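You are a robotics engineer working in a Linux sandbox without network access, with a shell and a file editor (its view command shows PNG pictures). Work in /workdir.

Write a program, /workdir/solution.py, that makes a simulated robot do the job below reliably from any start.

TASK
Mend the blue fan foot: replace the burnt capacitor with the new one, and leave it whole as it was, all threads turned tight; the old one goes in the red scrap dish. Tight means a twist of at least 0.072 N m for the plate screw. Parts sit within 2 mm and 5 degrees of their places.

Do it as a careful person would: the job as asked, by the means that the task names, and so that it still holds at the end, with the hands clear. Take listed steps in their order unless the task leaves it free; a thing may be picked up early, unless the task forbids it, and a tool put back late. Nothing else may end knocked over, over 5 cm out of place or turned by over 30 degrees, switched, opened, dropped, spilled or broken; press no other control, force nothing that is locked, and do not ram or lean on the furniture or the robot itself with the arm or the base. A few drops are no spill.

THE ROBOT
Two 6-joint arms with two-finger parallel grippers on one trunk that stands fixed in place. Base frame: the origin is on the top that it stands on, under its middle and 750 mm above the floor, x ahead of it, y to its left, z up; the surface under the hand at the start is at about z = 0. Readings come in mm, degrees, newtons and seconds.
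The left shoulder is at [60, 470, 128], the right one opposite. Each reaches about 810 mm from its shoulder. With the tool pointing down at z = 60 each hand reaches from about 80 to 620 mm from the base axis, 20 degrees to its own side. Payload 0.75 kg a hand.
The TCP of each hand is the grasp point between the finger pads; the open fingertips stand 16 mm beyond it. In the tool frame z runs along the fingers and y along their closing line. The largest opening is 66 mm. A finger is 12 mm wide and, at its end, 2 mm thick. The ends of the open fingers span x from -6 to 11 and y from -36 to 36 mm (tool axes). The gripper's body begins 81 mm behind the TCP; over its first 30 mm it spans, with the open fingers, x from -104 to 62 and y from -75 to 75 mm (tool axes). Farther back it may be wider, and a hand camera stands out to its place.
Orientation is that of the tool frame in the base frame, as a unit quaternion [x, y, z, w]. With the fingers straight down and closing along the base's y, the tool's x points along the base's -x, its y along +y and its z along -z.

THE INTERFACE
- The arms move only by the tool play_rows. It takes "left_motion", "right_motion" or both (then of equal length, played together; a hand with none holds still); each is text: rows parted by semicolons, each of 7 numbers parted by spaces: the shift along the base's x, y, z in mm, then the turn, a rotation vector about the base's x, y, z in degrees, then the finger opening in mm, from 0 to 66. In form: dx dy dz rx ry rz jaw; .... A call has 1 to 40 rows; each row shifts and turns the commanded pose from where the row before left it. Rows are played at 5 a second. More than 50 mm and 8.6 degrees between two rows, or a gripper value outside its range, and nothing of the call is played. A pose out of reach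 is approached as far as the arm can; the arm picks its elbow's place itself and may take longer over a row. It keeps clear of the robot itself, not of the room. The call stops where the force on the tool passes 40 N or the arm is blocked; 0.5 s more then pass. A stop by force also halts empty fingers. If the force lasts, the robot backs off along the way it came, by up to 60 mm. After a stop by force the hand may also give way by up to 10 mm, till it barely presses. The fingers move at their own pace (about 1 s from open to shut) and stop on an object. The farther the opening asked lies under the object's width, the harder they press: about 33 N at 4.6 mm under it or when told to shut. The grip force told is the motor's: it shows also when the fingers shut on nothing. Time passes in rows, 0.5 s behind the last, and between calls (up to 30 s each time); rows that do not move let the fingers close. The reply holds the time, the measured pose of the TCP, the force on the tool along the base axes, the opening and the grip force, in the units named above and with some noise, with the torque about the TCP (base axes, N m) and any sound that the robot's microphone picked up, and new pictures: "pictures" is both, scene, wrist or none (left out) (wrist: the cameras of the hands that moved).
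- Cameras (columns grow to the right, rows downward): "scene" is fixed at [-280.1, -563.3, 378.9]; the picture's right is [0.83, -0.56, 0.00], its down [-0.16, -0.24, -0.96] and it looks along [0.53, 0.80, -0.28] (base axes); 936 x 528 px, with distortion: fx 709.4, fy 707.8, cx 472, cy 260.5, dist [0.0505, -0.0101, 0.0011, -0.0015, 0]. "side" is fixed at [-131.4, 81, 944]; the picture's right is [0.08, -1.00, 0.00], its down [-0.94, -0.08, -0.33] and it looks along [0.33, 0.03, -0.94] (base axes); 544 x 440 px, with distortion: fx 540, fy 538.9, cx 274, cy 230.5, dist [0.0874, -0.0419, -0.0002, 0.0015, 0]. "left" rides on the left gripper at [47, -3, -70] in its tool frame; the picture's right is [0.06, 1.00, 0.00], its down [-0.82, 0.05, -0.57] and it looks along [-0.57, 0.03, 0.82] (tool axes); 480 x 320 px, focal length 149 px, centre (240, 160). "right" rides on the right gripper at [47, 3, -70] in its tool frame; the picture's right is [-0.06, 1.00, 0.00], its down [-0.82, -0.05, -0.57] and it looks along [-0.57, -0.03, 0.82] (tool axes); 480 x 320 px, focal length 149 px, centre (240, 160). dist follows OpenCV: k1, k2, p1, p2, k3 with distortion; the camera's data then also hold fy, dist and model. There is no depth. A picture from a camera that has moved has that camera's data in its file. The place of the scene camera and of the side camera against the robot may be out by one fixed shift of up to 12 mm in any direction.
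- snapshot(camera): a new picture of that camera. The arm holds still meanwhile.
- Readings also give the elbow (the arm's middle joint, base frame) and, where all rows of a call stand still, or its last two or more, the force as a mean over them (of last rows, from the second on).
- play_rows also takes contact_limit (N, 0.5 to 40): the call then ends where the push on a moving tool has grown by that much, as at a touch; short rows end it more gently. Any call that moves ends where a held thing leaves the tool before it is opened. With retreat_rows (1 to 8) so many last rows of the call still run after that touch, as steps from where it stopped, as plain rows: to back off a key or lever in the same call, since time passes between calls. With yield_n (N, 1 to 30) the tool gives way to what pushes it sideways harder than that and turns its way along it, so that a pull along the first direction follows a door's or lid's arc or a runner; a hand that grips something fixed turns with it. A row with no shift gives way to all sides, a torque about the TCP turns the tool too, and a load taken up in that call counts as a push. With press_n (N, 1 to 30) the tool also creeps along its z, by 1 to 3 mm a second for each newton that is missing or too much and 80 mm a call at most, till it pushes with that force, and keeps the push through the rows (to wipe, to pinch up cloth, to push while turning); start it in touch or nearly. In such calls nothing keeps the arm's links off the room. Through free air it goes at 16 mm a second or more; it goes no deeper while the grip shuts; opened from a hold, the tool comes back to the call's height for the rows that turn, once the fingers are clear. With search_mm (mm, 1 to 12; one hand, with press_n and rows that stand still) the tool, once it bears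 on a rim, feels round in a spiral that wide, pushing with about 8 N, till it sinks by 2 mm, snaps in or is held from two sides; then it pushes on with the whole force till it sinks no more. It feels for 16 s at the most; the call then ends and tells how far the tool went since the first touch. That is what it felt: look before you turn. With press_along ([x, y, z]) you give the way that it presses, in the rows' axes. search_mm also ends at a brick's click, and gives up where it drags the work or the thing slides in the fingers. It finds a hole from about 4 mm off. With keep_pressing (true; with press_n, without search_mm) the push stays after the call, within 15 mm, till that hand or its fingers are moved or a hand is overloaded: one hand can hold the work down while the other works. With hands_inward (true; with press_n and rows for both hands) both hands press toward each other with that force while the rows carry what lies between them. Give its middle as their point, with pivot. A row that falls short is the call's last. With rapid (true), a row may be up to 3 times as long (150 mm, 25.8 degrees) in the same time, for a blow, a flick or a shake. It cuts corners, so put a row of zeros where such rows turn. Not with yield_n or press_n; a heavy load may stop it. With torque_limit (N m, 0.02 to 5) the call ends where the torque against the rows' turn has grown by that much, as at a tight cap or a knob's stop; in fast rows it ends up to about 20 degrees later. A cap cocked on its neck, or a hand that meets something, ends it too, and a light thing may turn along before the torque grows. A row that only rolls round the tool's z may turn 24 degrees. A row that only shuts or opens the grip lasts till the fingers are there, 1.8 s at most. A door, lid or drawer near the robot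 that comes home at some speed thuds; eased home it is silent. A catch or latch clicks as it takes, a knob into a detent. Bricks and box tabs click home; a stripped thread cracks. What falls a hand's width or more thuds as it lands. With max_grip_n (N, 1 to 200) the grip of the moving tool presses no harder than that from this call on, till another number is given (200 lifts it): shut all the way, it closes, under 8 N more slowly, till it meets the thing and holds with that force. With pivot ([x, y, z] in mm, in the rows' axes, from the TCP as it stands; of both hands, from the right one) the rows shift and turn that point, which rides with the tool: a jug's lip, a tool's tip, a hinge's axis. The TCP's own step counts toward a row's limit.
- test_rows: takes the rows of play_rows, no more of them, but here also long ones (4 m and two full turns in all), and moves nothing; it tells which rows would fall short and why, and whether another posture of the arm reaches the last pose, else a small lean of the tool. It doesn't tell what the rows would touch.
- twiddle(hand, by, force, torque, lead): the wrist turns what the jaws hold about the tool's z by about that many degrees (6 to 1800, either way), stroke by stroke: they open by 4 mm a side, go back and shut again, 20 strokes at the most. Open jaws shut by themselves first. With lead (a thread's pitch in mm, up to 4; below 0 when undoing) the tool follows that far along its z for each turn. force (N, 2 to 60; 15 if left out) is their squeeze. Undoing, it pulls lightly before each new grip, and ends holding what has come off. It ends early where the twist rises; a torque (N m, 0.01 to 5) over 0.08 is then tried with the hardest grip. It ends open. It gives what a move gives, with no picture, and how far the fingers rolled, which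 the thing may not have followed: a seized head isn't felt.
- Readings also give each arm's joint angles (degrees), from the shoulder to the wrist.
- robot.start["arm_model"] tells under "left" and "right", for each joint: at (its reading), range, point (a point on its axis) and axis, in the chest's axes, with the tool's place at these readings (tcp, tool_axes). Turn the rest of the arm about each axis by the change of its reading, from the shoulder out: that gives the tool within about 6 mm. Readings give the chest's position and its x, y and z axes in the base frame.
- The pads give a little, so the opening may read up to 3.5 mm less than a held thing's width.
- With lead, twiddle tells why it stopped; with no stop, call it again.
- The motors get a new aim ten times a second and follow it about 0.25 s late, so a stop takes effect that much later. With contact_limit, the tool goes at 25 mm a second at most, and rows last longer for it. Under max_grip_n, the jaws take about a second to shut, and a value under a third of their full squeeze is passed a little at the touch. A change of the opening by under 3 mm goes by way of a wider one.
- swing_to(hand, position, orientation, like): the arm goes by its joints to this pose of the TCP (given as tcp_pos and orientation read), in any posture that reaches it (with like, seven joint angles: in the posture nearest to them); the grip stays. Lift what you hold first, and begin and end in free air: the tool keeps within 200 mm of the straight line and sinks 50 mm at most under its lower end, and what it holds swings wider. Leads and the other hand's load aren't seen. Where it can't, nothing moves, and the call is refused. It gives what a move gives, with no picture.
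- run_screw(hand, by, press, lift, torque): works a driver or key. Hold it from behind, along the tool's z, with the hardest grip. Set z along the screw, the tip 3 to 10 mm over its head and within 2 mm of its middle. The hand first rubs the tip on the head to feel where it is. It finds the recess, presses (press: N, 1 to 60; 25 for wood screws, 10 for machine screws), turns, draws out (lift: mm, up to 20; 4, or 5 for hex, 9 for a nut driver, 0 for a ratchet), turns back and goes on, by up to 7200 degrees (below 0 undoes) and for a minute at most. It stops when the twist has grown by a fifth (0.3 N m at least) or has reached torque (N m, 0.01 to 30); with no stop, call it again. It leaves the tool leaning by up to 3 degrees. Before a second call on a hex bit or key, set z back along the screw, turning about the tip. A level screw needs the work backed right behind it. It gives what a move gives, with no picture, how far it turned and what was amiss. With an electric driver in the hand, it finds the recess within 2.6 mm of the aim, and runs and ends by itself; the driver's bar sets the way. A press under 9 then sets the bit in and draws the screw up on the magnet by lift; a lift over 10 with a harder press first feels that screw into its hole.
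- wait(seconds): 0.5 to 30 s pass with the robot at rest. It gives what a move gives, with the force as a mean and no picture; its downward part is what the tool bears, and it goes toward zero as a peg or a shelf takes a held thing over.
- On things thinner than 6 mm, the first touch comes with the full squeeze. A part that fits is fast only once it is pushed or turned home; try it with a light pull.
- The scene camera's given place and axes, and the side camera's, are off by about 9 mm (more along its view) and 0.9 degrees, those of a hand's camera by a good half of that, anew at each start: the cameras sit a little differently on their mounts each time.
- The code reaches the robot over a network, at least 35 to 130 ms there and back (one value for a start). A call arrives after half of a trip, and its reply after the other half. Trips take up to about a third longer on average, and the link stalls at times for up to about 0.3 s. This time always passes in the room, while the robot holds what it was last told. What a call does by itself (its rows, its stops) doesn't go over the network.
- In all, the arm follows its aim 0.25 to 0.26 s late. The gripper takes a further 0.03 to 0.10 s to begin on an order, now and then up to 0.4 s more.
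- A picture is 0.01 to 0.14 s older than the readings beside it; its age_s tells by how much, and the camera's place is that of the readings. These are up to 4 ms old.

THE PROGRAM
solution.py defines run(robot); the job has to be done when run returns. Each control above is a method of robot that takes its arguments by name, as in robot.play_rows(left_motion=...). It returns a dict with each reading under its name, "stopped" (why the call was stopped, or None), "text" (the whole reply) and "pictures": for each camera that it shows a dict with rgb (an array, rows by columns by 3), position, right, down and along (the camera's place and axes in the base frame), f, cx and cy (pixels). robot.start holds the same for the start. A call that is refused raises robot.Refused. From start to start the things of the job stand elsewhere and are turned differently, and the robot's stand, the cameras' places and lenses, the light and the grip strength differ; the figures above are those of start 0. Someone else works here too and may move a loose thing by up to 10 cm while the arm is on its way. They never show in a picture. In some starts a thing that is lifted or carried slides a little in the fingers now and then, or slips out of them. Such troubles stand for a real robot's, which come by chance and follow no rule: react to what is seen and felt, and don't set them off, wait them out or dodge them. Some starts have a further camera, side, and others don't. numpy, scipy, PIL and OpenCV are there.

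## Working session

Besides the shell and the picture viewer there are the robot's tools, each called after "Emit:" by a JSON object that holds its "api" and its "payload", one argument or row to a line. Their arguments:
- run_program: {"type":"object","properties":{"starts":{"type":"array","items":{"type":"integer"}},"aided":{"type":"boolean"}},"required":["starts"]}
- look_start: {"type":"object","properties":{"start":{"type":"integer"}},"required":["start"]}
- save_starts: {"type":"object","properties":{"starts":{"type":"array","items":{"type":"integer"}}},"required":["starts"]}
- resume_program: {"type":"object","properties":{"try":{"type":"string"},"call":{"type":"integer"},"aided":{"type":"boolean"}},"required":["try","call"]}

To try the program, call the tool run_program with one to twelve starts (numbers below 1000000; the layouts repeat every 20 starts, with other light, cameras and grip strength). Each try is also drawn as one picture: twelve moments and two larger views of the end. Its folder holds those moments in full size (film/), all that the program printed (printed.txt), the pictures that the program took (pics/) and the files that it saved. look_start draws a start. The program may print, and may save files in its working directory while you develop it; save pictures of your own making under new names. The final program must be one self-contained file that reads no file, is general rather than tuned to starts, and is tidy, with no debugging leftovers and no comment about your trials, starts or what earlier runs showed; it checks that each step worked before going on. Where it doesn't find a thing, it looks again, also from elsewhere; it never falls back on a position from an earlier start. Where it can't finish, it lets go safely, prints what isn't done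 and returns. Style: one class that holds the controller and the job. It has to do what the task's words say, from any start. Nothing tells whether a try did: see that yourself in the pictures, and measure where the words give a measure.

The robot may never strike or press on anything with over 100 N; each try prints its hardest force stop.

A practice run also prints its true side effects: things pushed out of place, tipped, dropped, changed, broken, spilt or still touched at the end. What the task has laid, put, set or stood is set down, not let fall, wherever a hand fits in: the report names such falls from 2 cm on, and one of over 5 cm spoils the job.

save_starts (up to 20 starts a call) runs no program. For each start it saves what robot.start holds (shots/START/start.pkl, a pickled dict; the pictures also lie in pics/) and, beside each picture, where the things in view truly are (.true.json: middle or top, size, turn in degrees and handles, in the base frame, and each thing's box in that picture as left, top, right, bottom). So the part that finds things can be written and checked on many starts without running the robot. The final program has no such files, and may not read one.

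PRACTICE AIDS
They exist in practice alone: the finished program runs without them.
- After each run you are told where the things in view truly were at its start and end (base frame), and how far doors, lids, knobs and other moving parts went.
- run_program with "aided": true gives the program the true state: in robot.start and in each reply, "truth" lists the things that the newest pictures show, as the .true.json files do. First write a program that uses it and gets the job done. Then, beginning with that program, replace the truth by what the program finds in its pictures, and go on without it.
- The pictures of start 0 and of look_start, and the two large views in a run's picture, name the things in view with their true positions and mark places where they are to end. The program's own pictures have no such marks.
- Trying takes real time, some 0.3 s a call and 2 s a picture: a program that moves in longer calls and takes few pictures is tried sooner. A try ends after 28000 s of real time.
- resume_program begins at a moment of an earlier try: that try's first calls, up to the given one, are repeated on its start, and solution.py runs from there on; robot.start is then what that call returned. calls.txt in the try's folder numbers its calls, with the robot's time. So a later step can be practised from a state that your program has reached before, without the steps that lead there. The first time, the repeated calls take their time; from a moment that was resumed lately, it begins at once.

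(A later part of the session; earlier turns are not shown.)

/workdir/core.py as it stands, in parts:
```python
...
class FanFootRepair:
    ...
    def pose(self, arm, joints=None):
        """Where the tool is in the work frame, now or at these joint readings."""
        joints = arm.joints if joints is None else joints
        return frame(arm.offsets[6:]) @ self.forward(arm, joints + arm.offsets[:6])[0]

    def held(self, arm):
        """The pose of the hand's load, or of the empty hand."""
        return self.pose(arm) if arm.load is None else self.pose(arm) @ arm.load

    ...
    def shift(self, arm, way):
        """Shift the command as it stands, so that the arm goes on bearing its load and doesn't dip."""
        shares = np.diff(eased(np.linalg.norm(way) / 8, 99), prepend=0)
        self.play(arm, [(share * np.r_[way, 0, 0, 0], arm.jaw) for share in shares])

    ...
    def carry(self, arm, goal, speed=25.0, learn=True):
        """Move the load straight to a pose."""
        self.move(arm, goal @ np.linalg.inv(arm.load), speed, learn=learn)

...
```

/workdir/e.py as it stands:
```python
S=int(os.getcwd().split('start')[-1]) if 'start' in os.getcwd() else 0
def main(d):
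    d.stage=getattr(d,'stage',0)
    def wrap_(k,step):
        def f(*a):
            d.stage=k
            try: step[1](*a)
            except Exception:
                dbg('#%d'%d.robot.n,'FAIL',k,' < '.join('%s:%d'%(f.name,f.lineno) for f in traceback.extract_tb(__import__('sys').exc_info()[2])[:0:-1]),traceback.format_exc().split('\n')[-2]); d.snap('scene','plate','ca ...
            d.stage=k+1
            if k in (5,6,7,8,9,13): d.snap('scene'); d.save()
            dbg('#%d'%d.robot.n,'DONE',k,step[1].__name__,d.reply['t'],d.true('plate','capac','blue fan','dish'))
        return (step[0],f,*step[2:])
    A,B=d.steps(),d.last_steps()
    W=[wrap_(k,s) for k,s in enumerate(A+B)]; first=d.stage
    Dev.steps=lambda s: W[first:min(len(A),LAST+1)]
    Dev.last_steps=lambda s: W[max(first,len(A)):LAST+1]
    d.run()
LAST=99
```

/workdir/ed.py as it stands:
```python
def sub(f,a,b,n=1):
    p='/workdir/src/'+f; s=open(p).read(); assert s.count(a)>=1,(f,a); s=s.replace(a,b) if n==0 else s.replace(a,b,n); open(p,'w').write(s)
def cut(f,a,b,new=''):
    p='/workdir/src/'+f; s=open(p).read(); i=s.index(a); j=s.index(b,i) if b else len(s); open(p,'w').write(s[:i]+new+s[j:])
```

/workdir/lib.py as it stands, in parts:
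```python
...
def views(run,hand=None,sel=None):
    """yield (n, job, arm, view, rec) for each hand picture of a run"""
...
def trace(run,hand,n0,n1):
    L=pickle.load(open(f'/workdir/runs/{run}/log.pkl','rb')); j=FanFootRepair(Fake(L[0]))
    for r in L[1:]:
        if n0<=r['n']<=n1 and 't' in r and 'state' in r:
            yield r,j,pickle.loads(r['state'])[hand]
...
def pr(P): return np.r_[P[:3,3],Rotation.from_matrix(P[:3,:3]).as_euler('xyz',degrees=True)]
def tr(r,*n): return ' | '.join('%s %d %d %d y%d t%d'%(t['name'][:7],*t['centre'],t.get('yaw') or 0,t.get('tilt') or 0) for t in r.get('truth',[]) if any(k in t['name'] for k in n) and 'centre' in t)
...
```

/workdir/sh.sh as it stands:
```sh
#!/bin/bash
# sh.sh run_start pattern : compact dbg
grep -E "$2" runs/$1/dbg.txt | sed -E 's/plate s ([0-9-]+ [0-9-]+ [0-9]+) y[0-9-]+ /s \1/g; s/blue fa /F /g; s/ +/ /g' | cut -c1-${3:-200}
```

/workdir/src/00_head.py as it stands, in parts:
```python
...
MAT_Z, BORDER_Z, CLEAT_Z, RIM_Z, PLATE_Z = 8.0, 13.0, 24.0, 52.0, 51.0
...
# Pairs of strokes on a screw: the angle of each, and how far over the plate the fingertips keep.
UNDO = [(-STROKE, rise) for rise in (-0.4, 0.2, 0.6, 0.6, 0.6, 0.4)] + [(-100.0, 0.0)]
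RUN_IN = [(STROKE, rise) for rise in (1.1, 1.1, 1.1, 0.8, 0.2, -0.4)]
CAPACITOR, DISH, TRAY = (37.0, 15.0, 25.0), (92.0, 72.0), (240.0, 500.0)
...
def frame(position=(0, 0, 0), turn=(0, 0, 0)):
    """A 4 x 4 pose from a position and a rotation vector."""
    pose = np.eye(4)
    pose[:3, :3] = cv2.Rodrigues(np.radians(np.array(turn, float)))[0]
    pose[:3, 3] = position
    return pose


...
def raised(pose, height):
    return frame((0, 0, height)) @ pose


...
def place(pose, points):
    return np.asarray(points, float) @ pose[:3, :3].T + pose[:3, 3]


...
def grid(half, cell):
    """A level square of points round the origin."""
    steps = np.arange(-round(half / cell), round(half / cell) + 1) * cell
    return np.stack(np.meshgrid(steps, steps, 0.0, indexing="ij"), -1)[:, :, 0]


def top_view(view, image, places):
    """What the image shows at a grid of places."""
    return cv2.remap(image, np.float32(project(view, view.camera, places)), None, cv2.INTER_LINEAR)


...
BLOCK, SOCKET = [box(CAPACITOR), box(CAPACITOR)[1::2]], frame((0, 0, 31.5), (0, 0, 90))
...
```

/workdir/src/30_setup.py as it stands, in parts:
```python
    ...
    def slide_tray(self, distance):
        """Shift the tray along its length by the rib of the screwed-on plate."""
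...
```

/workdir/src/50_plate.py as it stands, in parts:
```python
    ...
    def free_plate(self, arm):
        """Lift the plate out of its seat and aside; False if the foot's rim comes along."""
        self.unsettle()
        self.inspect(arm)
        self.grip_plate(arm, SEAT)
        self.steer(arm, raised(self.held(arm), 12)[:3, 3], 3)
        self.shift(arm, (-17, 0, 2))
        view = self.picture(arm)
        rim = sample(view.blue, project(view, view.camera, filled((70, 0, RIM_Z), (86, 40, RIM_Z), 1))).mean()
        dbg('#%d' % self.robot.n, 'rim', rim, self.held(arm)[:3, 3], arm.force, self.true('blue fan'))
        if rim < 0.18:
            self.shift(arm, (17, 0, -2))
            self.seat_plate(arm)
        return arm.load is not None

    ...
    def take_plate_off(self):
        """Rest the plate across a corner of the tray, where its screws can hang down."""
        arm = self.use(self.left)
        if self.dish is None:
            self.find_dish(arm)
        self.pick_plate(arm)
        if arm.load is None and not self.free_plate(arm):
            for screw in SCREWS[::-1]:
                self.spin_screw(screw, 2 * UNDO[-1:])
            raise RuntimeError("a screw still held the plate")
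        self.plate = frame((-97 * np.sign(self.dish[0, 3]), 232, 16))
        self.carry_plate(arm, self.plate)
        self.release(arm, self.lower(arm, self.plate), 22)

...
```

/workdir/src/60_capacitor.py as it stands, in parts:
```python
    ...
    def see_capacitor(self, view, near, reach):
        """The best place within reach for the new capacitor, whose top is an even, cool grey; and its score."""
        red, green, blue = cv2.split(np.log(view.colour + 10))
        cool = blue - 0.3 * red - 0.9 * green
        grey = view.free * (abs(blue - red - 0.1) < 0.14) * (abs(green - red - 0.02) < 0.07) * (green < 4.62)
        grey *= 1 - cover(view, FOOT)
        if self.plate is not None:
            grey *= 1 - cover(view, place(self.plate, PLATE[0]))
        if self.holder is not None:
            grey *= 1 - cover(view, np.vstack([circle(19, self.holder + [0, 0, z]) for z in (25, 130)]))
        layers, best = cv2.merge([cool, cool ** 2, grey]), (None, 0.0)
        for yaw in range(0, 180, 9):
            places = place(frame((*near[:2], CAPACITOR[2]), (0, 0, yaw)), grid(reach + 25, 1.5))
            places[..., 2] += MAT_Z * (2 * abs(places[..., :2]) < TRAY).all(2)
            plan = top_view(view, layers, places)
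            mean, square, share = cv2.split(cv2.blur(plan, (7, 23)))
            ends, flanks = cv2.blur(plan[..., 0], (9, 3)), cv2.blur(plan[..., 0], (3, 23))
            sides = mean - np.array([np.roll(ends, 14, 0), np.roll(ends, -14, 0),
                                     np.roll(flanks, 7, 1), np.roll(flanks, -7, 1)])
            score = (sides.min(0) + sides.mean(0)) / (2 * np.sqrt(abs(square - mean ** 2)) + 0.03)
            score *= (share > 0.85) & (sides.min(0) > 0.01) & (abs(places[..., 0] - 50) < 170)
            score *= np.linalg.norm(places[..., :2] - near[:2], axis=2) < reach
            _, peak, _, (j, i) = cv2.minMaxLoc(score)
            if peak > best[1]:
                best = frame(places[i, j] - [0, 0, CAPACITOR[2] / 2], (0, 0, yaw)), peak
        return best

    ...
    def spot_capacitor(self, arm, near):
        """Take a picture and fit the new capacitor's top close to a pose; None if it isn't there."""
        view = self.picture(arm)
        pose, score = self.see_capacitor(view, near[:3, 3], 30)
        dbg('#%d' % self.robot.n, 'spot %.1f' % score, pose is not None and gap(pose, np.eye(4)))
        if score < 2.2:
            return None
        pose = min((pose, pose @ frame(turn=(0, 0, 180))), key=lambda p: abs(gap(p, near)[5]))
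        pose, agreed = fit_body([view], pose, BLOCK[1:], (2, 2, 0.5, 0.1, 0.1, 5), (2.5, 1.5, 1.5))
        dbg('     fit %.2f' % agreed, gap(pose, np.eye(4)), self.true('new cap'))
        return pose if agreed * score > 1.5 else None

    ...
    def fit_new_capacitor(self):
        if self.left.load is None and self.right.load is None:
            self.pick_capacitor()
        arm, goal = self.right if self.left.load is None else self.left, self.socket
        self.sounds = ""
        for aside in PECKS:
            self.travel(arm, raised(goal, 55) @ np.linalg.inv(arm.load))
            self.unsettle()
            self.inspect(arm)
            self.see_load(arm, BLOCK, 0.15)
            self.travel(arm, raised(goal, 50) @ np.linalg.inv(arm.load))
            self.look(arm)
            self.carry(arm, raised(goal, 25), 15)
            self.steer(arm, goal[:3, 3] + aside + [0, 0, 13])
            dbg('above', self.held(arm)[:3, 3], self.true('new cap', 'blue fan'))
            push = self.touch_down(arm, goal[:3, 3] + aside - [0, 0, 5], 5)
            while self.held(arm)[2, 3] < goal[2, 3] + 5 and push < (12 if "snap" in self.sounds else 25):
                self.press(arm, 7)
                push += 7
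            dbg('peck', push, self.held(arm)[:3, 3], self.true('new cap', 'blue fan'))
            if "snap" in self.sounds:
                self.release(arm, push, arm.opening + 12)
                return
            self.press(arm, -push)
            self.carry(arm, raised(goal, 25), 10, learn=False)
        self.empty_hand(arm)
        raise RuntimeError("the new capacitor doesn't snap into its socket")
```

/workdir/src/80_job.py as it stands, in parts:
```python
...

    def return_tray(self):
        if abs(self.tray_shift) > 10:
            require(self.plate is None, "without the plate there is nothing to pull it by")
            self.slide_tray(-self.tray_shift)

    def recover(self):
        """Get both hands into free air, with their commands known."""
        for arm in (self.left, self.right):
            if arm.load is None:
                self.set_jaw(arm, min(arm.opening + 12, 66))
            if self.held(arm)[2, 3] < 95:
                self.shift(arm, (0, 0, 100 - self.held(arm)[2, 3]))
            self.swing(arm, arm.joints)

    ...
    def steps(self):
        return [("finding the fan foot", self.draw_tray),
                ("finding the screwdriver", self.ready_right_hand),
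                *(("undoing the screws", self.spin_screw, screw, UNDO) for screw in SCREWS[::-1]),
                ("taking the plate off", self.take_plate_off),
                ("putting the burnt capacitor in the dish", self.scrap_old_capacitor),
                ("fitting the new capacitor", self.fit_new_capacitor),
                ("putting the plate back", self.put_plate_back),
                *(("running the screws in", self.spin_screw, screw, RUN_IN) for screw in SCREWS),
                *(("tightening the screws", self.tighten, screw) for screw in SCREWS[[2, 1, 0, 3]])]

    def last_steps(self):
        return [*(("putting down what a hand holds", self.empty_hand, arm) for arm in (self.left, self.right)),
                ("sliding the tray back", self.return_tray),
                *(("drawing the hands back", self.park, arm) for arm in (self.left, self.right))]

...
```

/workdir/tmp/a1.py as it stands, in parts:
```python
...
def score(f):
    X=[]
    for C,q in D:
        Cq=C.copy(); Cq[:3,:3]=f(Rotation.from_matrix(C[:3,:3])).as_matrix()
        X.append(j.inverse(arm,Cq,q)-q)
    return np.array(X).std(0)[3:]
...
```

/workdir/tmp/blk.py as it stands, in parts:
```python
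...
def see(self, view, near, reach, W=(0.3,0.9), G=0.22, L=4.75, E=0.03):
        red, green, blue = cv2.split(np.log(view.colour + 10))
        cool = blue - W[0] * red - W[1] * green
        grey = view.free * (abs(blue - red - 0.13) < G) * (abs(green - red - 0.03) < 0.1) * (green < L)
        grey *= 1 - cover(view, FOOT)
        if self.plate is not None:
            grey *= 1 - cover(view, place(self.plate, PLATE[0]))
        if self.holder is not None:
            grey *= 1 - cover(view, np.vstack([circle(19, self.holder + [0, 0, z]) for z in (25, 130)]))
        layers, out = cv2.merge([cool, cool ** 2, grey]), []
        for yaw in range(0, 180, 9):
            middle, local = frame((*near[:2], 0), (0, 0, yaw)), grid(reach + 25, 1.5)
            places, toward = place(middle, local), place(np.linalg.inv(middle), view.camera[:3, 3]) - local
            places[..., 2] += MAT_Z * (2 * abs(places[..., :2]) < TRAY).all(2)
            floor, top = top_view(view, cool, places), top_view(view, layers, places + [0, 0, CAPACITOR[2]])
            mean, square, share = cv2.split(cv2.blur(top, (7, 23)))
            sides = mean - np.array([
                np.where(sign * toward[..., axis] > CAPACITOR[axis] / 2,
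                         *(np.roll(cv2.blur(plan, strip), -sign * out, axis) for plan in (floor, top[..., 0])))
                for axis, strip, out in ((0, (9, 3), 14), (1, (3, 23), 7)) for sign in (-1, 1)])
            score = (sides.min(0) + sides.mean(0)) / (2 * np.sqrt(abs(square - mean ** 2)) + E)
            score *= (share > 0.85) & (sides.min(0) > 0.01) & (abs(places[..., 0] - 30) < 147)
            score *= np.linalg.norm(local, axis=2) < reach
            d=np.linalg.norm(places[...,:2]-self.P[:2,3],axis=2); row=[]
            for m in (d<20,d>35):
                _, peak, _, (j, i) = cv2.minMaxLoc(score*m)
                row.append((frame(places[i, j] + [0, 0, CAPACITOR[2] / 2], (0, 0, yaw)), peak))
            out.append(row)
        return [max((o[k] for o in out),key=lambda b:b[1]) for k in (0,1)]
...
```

```bash
cd /workdir && cp -r src src_038 && cat > tmp/e2.py <<'E'
from ed import *
H,P,C,J='src/00_head.py','src/50_plate.py','src/60_capacitor.py','src/80_job.py'
sub(H,"(-0.4, 0.2, 0.6, 0.6, 0.6, 0.4)] + [(-100.0, 0.0)]","(-0.4, 0.2, 0.6, 0.6, 0.6, 0.4, 0.0)]")
sub(P,"        if rim < 0.18:\n","        if rim < 0.18 or self.held(arm)[0, 3] > -7:\n")
sub(P,"self.shift(arm, (-17, 0, 2))","self.shift(arm, (-18, 0, 2))")
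sub(P,"self.shift(arm, (17, 0, -2))","self.shift(arm, (18, 0, -2))")
sub(P,"False if the foot's rim comes along.","False if the foot holds it back or comes along.")
sub(P,"2 * UNDO[-1:]","UNDO[-1:]")
sub(C,"whose top is an even, cool grey; and its score.","darker and cooler than the ground round it; and its score.")
sub(C,"(abs(blue - red - 0.1) < 0.14) * (abs(green - red - 0.02) < 0.07) * (green < 4.62)","(abs(blue - red - 0.13) < 0.22) * (abs(green - red - 0.03) < 0.1) * (green < 4.75)")
cut(C,"            places = place(frame((*near[:2], CAPACITOR[2])","            score = (sides.min(0)","""            middle = frame((*near[:2], 0), (0, 0, yaw))
            places, toward = place(middle, local), place(np.linalg.inv(middle), view.camera[:3, 3]) - local
            places[..., 2] += MAT_Z * (2 * abs(places[..., :2]) < TRAY).all(2)
            ground, top = top_view(view, cool, places), top_view(view, layers, places + [0, 0, CAPACITOR[2]])
            mean, square, share = cv2.split(cv2.blur(top, (7, 23)))
            sides = mean - np.array([
                np.where(sign * toward[..., axis] > CAPACITOR[axis] / 2,
                         *(np.roll(cv2.blur(plan, strip), -sign * out, axis) for plan in (ground, top[..., 0])))
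                for axis, strip, out in ((0, (9, 3), 14), (1, (3, 23), 7)) for sign in (-1, 1)])
""")
sub(C,"        layers, best = cv2.merge([cool, cool ** 2, grey]), (None, 0.0)","        layers, local, best = cv2.merge([cool, cool ** 2, grey]), grid(reach + 25, 1.5), (None, 0.0)")
sub(C,"(abs(places[..., 0] - 50) < 170)","(abs(places[..., 0] - 30) < 147)")
sub(C,"np.linalg.norm(places[..., :2] - near[:2], axis=2) < reach","np.linalg.norm(local, axis=2) < reach")
sub(C,"frame(places[i, j] - [0, 0, CAPACITOR[2] / 2]","frame(places[i, j] + [0, 0, CAPACITOR[2] / 2]")
sub(C,"pose, BLOCK[1:], (2, 2","pose, BLOCK, (2, 2")
sub(C,"""            self.carry(arm, raised(goal, 25), 10, learn=False)
        self.empty_hand""","""            self.carry(arm, raised(goal, 25), 10, learn=False)
            if push > 15:
                break
        self.empty_hand""")
cut(J,"    def return_tray(self):","    def recover","""    def return_tray(self):
        if abs(self.tray_shift) > 10:
            self.slide_tray(-self.tray_shift)

""")
sub(J,"""SCREWS[[2, 1, 0, 3]])]""","""SCREWS[[2, 1, 0, 3]]),
                ("putting the screwdriver back", self.empty_hand, self.right),
                ("sliding the tray back", self.return_tray)]""")
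sub(J,"""                ("sliding the tray back", self.return_tray),
                *((\"drawing""","""                *((\"drawing""")
E
cat ed.py; PYTHONPATH=. python3 tmp/e2.py && sed -n 4,34p src/60_capacitor.py && ./mk.sh e.py; ./sh.sh 038_start333 "plate|FAIL|seat|load" 170 | sed -n 8,40p
```

```text
def sub(f,a,b,n=1):
    p='/workdir/src/'+f; s=open(p).read(); assert s.count(a)>=1,(f,a); s=s.replace(a,b) if n==0 else s.replace(a,b,n); open(p,'w').write(s)
def cut(f,a,b,new=''):
    p='/workdir/src/'+f; s=open(p).read(); i=s.index(a); j=s.index(b,i) if b else len(s); open(p,'w').write(s[:i]+new+s[j:])
#197 load 0.82 [-0.11 0.02 0.07 -0.00 -0.03 -0.01]
#213 DONE 6 take_plate_off 547.9 bottom 80 188 20 y-88 t0 | new cap 143 88 21 y-58 t0 | s 24 240 12t0 | s 134 244 12t0 | s 27 131 12t0 | s 137 134 15t29 | burnt c 185 -40
#253 DONE 7 scrap_old_capacitor 612.8 bottom 80 188 20 y-88 t0 | new cap 143 88 21 y-58 t0 | s 24 240 12t0 | s 134 244 12t0 | s 27 130 12t0 | s 137 134 15t30 | burnt c 24
#276 load 0.82 [-0.98 0.01 0.29 -0.00 -0.07 0.00]
#298 DONE 8 fit_new_capacitor 689.8 bottom 80 188 20 y-88 t0 | new cap 185 -41 32 y-88 t0 | s 24 240 12t0 | s 134 244 12t0 | s 27 130 12t0 | burnt c 249 150 25 y-89 t0 | 
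#304 plate 0.70 [-96.82 234.72 14.77 -1.30 -1.01 1.17] bottom 80 188 20 y-88 t0 | F 185 -41 30 y-88 t0
#320 FAIL 9 play:409 < shift:418 < carry_plate:962 < put_plate_back:1008 RuntimeError: the load slipped out of the left hand
 bottom 79 187 20 y-87 t0 | new cap 185 -41 32 y-88 t0 | s 21 238 12t0 | s 130 244 12t0 | s 28 129 12t0 | s 136 135 15t0 | burnt c 249 150 25 y-89 t0 | cross s 259 -244 1
#329 find plate 0.85 [-98.10 231.73 15.08 0.11 0.57 1.39] bottom 79 187 20 y-87 t0 | F 185 -41 30 y-88 t0
#331 plate 0.80 [-97.91 231.84 14.73 0.04 -0.25 1.56] bottom 79 187 20 y-87 t0 | F 185 -41 30 y-88 t0
#349 load 0.66 [-0.49 -0.05 -0.65 0.10 -0.10 0.00]
#351 load 0.77 [-0.01 -0.02 0.04 0.08 0.14 0.00]
seat [ 0.10 0.36 56.37] s 128 12 55t1 | s 238 16 54t1 | s 132 -97 53t1 | F 185 -41 30 y-88 t0
seat [ 0.93 1.02 53.27] s 129 13 52t0 | s 239 16 52t0 | s 132 -97 52t0 | F 186 -40 30 y-88 t0
seat [ 1.12 0.18 54.36] s 129 13 52t0 | s 239 16 52t0 | s 132 -97 52t0 | F 185 -40 30 y-88 t0
seat [-0.13 -0.10 50.14] s 129 13 52t0 | s 239 16 52t0 | s 132 -97 52t0 | F 185 -40 30 y-88 t0
seat [ 0.68 1.15 50.34] s 129 13 52t0 | s 239 16 52t0 | s 132 -97 52t0 | F 185 -40 30 y-88 t0
#389 DONE 9 put_plate_back 827.5 bottom 185 -40 55 y-88 t0 | new cap 185 -40 32 y-88 t0 | s 129 13 52t0 | s 239 16 52t0 | s 132 -97 52t0 | s 242 -94 52t0 | burnt c 249 15
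#410 DONE 10 spin_screw 902.8 bottom 185 -40 55 y-88 t0 | new cap 185 -40 32 y-88 t0 | s 129 13 52t0 | s 238 17 47t0 | s 132 -97 52t0 | s 242 -93 52t0 | burnt c 249 150 2
#431 DONE 11 spin_screw 979.6 bottom 185 -41 55 y-90 t0 | new cap 185 -40 32 y-90 t0 | s 130 15 47t0 | s 240 15 47t0 | s 130 -95 52t0 | s 240 -95 52t0 | burnt c 249 150 2
#452 DONE 12 spin_screw 1066.1 bottom 185 -42 55 y-88 t0 | new cap 186 -41 32 y-89 t0 | s 130 12 47t0 | s 240 15 47t0 | s 132 -98 52t0 | s 242 -95 47t0 | burnt c 249 150 
#473 DONE 13 spin_screw 1148.4 bottom 184 -42 55 y-88 t0 | new cap 185 -42 32 y-88 t0 | s 128 12 47t0 | s 238 15 47t0 | s 131 -98 47t0 | s 241 -95 47t0 | burnt c 249 149 
#503 DONE 14 tighten 1196.2 bottom 184 -42 55 y-88 t0 | new cap 185 -42 32 y-88 t0 | s 128 12 47t0 | s 238 15 47t0 | s 132 -98 47t0 | s 241 -95 47t0 | burnt c 249 149 25 
#519 DONE 15 tighten 1218.2 bottom 184 -42 55 y-88 t0 | new cap 185 -42 32 y-88 t0 | s 128 12 47t0 | s 238 15 47t0 | s 131 -98 47t0 | s 241 -95 47t0 | burnt c 249 149 25 
#537 DONE 16 tighten 1243.8 bottom 184 -42 54 y-88 t0 | new cap 185 -42 32 y-88 t0 | s 128 12 47t0 | s 238 15 47t0 | s 131 -98 47t0 | s 241 -95 47t0 | burnt c 249 149 25 
#573 DONE 17 tighten 1300.8 bottom 184 -42 54 y-88 t0 | new cap 185 -42 32 y-88 t0 | s 128 12 47t0 | s 238 15 47t0 | s 131 -98 47t0 | s 241 -95 47t0 | burnt c 249 149 25 
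#573 DONE 18 empty_hand 1300.8 bottom 184 -42 54 y-88 t0 | new cap 185 -42 32 y-88 t0 | s 128 12 47t0 | s 238 15 47t0 | s 131 -98 47t0 | s 241 -95 47t0 | burnt c 249 149 
#605 DONE 19 empty_hand 1342.6 bottom 184 -42 54 y-88 t0 | new cap 185 -42 32 y-88 t0 | s 128 12 47t0 | s 238 15 47t0 | s 131 -98 47t0 | s 241 -95 47t0 | burnt c 249 149 
#633 DONE 20 return_tray 1390.4 bottom 181 84 54 y-89 t0 | new cap 182 85 32 y-90 t0 | s 127 139 47t0 | s 237 140 47t0 | s 127 29 47t0 | s 237 30 47t0 | burnt c 249 268 2
#634 DONE 21 park 1395.1 bottom 181 84 54 y-89 t0 | new cap 182 85 32 y-90 t0 | s 127 139 47t0 | s 237 140 47t0 | s 127 29 47t0 | s 237 30 47t0 | burnt c 249 268 25 y-90 
#635 DONE 22 park 1396.9 bottom 181 84 54 y-89 t0 | new cap 182 85 32 y-90 t0 | s 127 139 47t0 | s 237 140 47t0 | s 127 29 47t0 | s 237 30 47t0 | burnt c 249 268 25 y-90 Traceback (most recent call last):
  File "/workdir/tmp/e2.py", line 3, in <module>
    sub(H,"(-0.4, 0.2, 0.6, 0.6, 0.6, 0.4)] + [(-100.0, 0.0)]","(-0.4, 0.2, 0.6, 0.6, 0.6, 0.4, 0.0)]")
    ~~~^^^^^^^^^^^^^^^^^^^^^^^^^^^^^^^^^^^^^^^^^^^^^^^^^^^^^^^^^^^^^^^^^^^^^^^^^^^^^^^^^^^^^^^^^^^^^^^^
  File "/workdir/ed.py", line 2, in sub
    p='/workdir/src/'+f; s=open(p).read(); assert s.count(a)>=1,(f,a); s=s.replace(a,b) if n==0 else s.replace(a,b,n); open(p,'w').write(s)
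                           ~~~~^^^
FileNotFoundError: [Errno 2] No such file or directory: '/workdir/src/src/00_head.py'
```

```bash
cd /workdir && sed -i "s#'src/#'#g" tmp/e2.py && PYTHONPATH=. python3 tmp/e2.py && sed -n 4,34p src/60_capacitor.py && ./mk.sh e.py && cat > tmp/x.py <<'E'
from lib import *
for n,j,a,v,r in views('038_start334',sel=(248,250,255,259)):
    p,s=j.see_capacitor(v,j.pose(a)[:3,3],150); print(n,s,p is not None and pr(p))
E
./py tmp/x.py
```

```text
    def see_capacitor(self, view, near, reach):
        """The best place within reach for the new capacitor, darker and cooler than the ground round it; and its score."""
        red, green, blue = cv2.split(np.log(view.colour + 10))
        cool = blue - 0.3 * red - 0.9 * green
        grey = view.free * (abs(blue - red - 0.13) < 0.22) * (abs(green - red - 0.03) < 0.1) * (green < 4.75)
        grey *= 1 - cover(view, FOOT)
        if self.plate is not None:
            grey *= 1 - cover(view, place(self.plate, PLATE[0]))
        if self.holder is not None:
            grey *= 1 - cover(view, np.vstack([circle(19, self.holder + [0, 0, z]) for z in (25, 130)]))
        layers, local, best = cv2.merge([cool, cool ** 2, grey]), grid(reach + 25, 1.5), (None, 0.0)
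        for yaw in range(0, 180, 9):
            middle = frame((*near[:2], 0), (0, 0, yaw))
            places, toward = place(middle, local), place(np.linalg.inv(middle), view.camera[:3, 3]) - local
            places[..., 2] += MAT_Z * (2 * abs(places[..., :2]) < TRAY).all(2)
            ground, top = top_view(view, cool, places), top_view(view, layers, places + [0, 0, CAPACITOR[2]])
            mean, square, share = cv2.split(cv2.blur(top, (7, 23)))
            sides = mean - np.array([
                np.where(sign * toward[..., axis] > CAPACITOR[axis] / 2,
                         *(np.roll(cv2.blur(plan, strip), -sign * out, axis) for plan in (ground, top[..., 0])))
                for axis, strip, out in ((0, (9, 3), 14), (1, (3, 23), 7)) for sign in (-1, 1)])
            score = (sides.min(0) + sides.mean(0)) / (2 * np.sqrt(abs(square - mean ** 2)) + 0.03)
            score *= (share > 0.85) & (sides.min(0) > 0.01) & (abs(places[..., 0] - 30) < 147)
            score *= np.linalg.norm(local, axis=2) < reach
            _, peak, _, (j, i) = cv2.minMaxLoc(score)
            if peak > best[1]:
                best = frame(places[i, j] + [0, 0, CAPACITOR[2] / 2], (0, 0, yaw)), peak
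        return best

    def plan_grip(self, pose, goals):
        """The arm, grip, width and goal that move a capacitor from its pose to one of the goals with most room."""
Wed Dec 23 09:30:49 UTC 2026
248 5.488471984863281 [149.06 125.85  12.50   0.00   0.00 135.00]
250 0.0 False
255 1.2290791273117065 [100.96  32.58  20.50   0.00   0.00 108.00]
259 4.6114301681518555 [149.17 128.74  12.50   0.00   0.00 135.00]
```

```bash
cd /workdir && grep -h "  !" runs/03[4-8]_*/dbg.txt | sed -E 's/^  ! [0-9]+ //; s/[0-9.]+/N/g' | cut -c1-170 | sort | uniq -c | sort -rn | head -20; grep -H "left the tool" runs/03[4-8]_*/dbg.txt | grep "  !" | cut -c1-150; cat > tmp/x.py <<'E'
from lib import *
for run,a,b in(('038_start333',312,321),('037_start305',300,325),('036_start265',178,187)):
    print(run)
    for r,j,arm in trace(run,'left',a,b):
        if arm.opening<15: print(r['n'],r['t'],j.pose(arm)[:3,3],arm.opening,r['left_gripper_force'],tr(r,'bottom'))
E
./py tmp/x.py
```

```text
     96 play_rows ['stopped in row N (right hand): the torque grew by the amount asked; the commanded pose is now the measured one']
     40 play_rows ['heard: pop']
     32 play_rows ['heard: snap']
     24 play_rows ['stopped in row N (right hand): the held thing left the tool; the commanded pose is now the measured one']
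     14 play_rows ['stopped in row N (left hand): the held thing left the tool; the commanded pose is now the measured one']
      6 play_rows ["right hand out of reach, approached as far as the arm can: row N (row N: the arm would meet the robot's body; short by N mm and N degrees)"]
      5 play_rows ['stopped in row N (left hand): the force on the tool passed its limit at N N (the readings are from after the stop); the commanded pose is now the measured one
      2 play_rows ['right hand out of reach, approached as far as the arm can: row N (row N: the arm is stretched; short by N mm and N degrees)']
runs/034_start208/dbg.txt:  ! 226 play_rows ['stopped in row 8 (left hand): the held thing left the tool; the commanded pose is now the measured one']
runs/034_start213/dbg.txt:  ! 164 play_rows ['stopped in row 27 (right hand): the held thing left the tool; the commanded pose is now the measured one
runs/034_start215/dbg.txt:  ! 180 play_rows ['stopped in row 4 (right hand): the held thing left the tool; the commanded pose is now the measured one'
runs/034_start222/dbg.txt:  ! 400 play_rows ['stopped in row 28 (left hand): the held thing left the tool; the commanded pose is now the measured one'
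runs/034_start239/dbg.txt:  ! 394 play_rows ['stopped in row 8 (left hand): the held thing left the tool; the commanded pose is now the measured one']
runs/035_start241/dbg.txt:  ! 519 play_rows ['stopped in row 19 (right hand): the held thing left the tool; the commanded pose is now the measured one
runs/035_start243/dbg.txt:  ! 532 play_rows ['stopped in row 18 (right hand): the held thing left the tool; the commanded pose is now the measured one
runs/035_start243/dbg.txt:  ! 549 play_rows ['stopped in row 18 (right hand): the held thing left the tool; the commanded pose is now the measured one
runs/035_start243/dbg.txt:  ! 564 play_rows ['stopped in row 18 (right hand): the held thing left the tool; the commanded pose is now the measured one
runs/035_start243/dbg.txt:  ! 580 play_rows ['stopped in row 16 (right hand): the held thing left the tool; the commanded pose is now the measured one
runs/035_start243/dbg.txt:  ! 617 play_rows ['stopped in row 18 (right hand): the held thing left the tool; the commanded pose is now the measured one
runs/035_start243/dbg.txt:  ! 633 play_rows ['stopped in row 17 (right hand): the held thing left the tool; the commanded pose is now the measured one
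runs/035_start243/dbg.txt:  ! 648 play_rows ['stopped in row 17 (right hand): the held thing left the tool; the commanded pose is now the measured one
runs/035_start243/dbg.txt:  ! 663 play_rows ['stopped in row 17 (right hand): the held thing left the tool; the commanded pose is now the measured one
runs/035_start243/dbg.txt:  ! 679 play_rows ['stopped in row 16 (right hand): the held thing left the tool; the commanded pose is now the measured one
runs/035_start244/dbg.txt:  ! 71 play_rows ['stopped in row 15 (left hand): the held thing left the tool; the commanded pose is now the measured one']
runs/035_start246/dbg.txt:  ! 69 play_rows ['stopped in row 15 (left hand): the held thing left the tool; the commanded pose is now the measured one']
runs/035_start246/dbg.txt:  ! 492 play_rows ['stopped in row 17 (left hand): the held thing left the tool; the commanded pose is now the measured one'
runs/035_start250/dbg.txt:  ! 71 play_rows ['stopped in row 40 (left hand): the held thing left the tool; the commanded pose is now the measured one']
runs/035_start250/dbg.txt:  ! 448 play_rows ['stopped in row 14 (right hand): the held thing left the tool; the commanded pose is now the measured one
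runs/035_start256/dbg.txt:  ! 434 play_rows ['stopped in row 40 (right hand): the held thing left the tool; the commanded pose is now the measured one
runs/035_start256/dbg.txt:  ! 452 play_rows ['stopped in row 20 (right hand): the held thing left the tool; the commanded pose is now the measured one
runs/035_start256/dbg.txt:  ! 488 play_rows ['stopped in row 18 (right hand): the held thing left the tool; the commanded pose is now the measured one
runs/035_start257/dbg.txt:  ! 113 play_rows ['stopped in row 17 (left hand): the held thing left the tool; the commanded pose is now the measured one'
runs/035_start257/dbg.txt:  ! 530 play_rows ['stopped in row 18 (right hand): the held thing left the tool; the commanded pose is now the measured one
runs/035_start257/dbg.txt:  ! 546 play_rows ['stopped in row 35 (right hand): the held thing left the tool; the commanded pose is now the measured one
runs/035_start257/dbg.txt:  ! 601 play_rows ['stopped in row 16 (right hand): the held thing left the tool; the commanded pose is now the measured one
runs/036_start265/dbg.txt:  ! 188 play_rows ['stopped in row 1 (left hand): the held thing left the tool; the commanded pose is now the measured one']
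runs/036_start273/dbg.txt:  ! 190 play_rows ['stopped in row 2 (left hand): the held thing left the tool; the commanded pose is now the measured one']
runs/036_start277/dbg.txt:  ! 94 play_rows ['stopped in row 37 (left hand): the held thing left the tool; the commanded pose is now the measured one']
runs/037_start273/dbg.txt:  ! 422 play_rows ['stopped in row 40 (right hand): the held thing left the tool; the commanded pose is now the measured one
runs/037_start285/dbg.txt:  ! 86 play_rows ['stopped in row 15 (right hand): the held thing left the tool; the commanded pose is now the measured one'
runs/037_start304/dbg.txt:  ! 429 play_rows ['stopped in row 40 (right hand): the held thing left the tool; the commanded pose is now the measured one
runs/037_start305/dbg.txt:  ! 313 play_rows ['stopped in row 9 (left hand): the held thing left the tool; the commanded pose is now the measured one']
runs/038_start322/dbg.txt:  ! 411 play_rows ['stopped in row 40 (right hand): the held thing left the tool; the commanded pose is now the measured one
runs/038_start331/dbg.txt:  ! 161 play_rows ['stopped in row 18 (left hand): the held thing left the tool; the commanded pose is now the measured one'
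runs/038_start332/dbg.txt:  ! 584 play_rows ['stopped in row 40 (right hand): the held thing left the tool; the commanded pose is now the measured one
runs/038_start333/dbg.txt:  ! 320 play_rows ['stopped in row 9 (left hand): the held thing left the tool; the commanded pose is now the measured one']
038_start333
313 714.1 [-97.79 231.47  32.40] 13.8 32.7 bottom  79 188 20 y-87 t0
314 715.0 [-98.73 235.50  32.88] 13.8 33.0 bottom  77 192 20 y-87 t0
315 716.0 [-98.51 234.70  35.21] 13.8 32.9 bottom  78 192 22 y-87 t1
316 717.0 [-97.67 233.17  37.69] 13.8 33.1 bottom  79 190 25 y-87 t1
317 717.9 [-97.72 232.40  39.24] 13.8 33.3 bottom  79 189 27 y-87 t1
318 718.9 [-97.86 231.49  41.40] 13.8 32.7 bottom  78 188 29 y-87 t1
319 719.9 [-98.05 230.01  44.33] 13.8 33.9 bottom  78 187 32 y-87 t1
320 722.2 [-99.63 224.86  96.69] 0.0 25.8 bottom  79 187 20 y-87 t0
037_start305
305 720.3 [-94.03 227.79  32.34] 13.7 32.9 bottom  88 203 20 y-90 t0
306 721.4 [-93.76 230.46  33.35] 13.7 32.0 bottom  88 206 21 y-90 t1
307 722.4 [-93.46 230.57  34.21] 13.7 32.9 bottom  88 206 22 y-89 t1
308 723.4 [-93.50 227.60  37.42] 13.7 33.0 bottom  88 204 25 y-89 t1
309 724.3 [-94.28 226.92  38.97] 13.7 32.9 bottom  87 203 26 y-89 t1
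310 725.3 [-94.20 226.81  42.20] 13.7 33.5 bottom  87 203 29 y-89 t1
311 726.3 [-94.04 227.20  43.36] 13.7 33.2 bottom  87 203 31 y-89 t1
312 727.2 [-94.12 226.92  44.52] 13.7 32.9 bottom  88 203 32 y-89 t1
313 729.6 [-93.98 224.16  94.16] 0.0 26.1 bottom  88 205 20 y-90 t0
315 730.9 [-93.88 223.63  93.82] 11.8 0.1 bottom  88 205 20 y-90 t0
316 732.3 [-93.88 227.35  93.96] 11.8 0.0 bottom  88 205 20 y-90 t0
317 733.1 [-93.38 227.35  94.04] 11.8 0.0 bottom  88 205 20 y-90 t0
318 734.4 [-93.38 227.54  93.95] 11.8 0.1 bottom  88 205 20 y-90 t0
319 735.2 [-93.47 227.56  93.93] 11.8 0.0 bottom  88 205 20 y-90 t0
036_start265
178 534.1 [ 0.42 -1.50 70.70] 13.8 33.2 bottom  185 -36 57 y-90 t0
179 535.1 [ 0.22 -1.88 72.73] 13.8 33.3 bottom  185 -36 59 y-90 t1
180 536.1 [ 0.42 -2.68 75.21] 13.8 32.9 bottom  186 -37 62 y-90 t1
181 537.1 [ 0.51 -3.00 77.75] 13.8 33.2 bottom  186 -38 64 y-90 t1
182 538.1 [ 0.60 -3.10 81.77] 13.8 33.4 bottom  186 -38 68 y-90 t1
183 539.1 [ 0.61 -3.61 84.98] 13.8 32.6 bottom  186 -38 71 y-90 t1
184 540.1 [ 0.31 -3.28 85.71] 13.8 33.2 bottom  186 -38 72 y-90 t1
185 541.0 [ 0.31 -3.37 85.80] 13.8 32.9 bottom  186 -38 72 y-90 t1
186 543.2 [-21.29  -4.04  84.03] 0.0 25.8 bottom  167 -38 57 y-89 t2
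```

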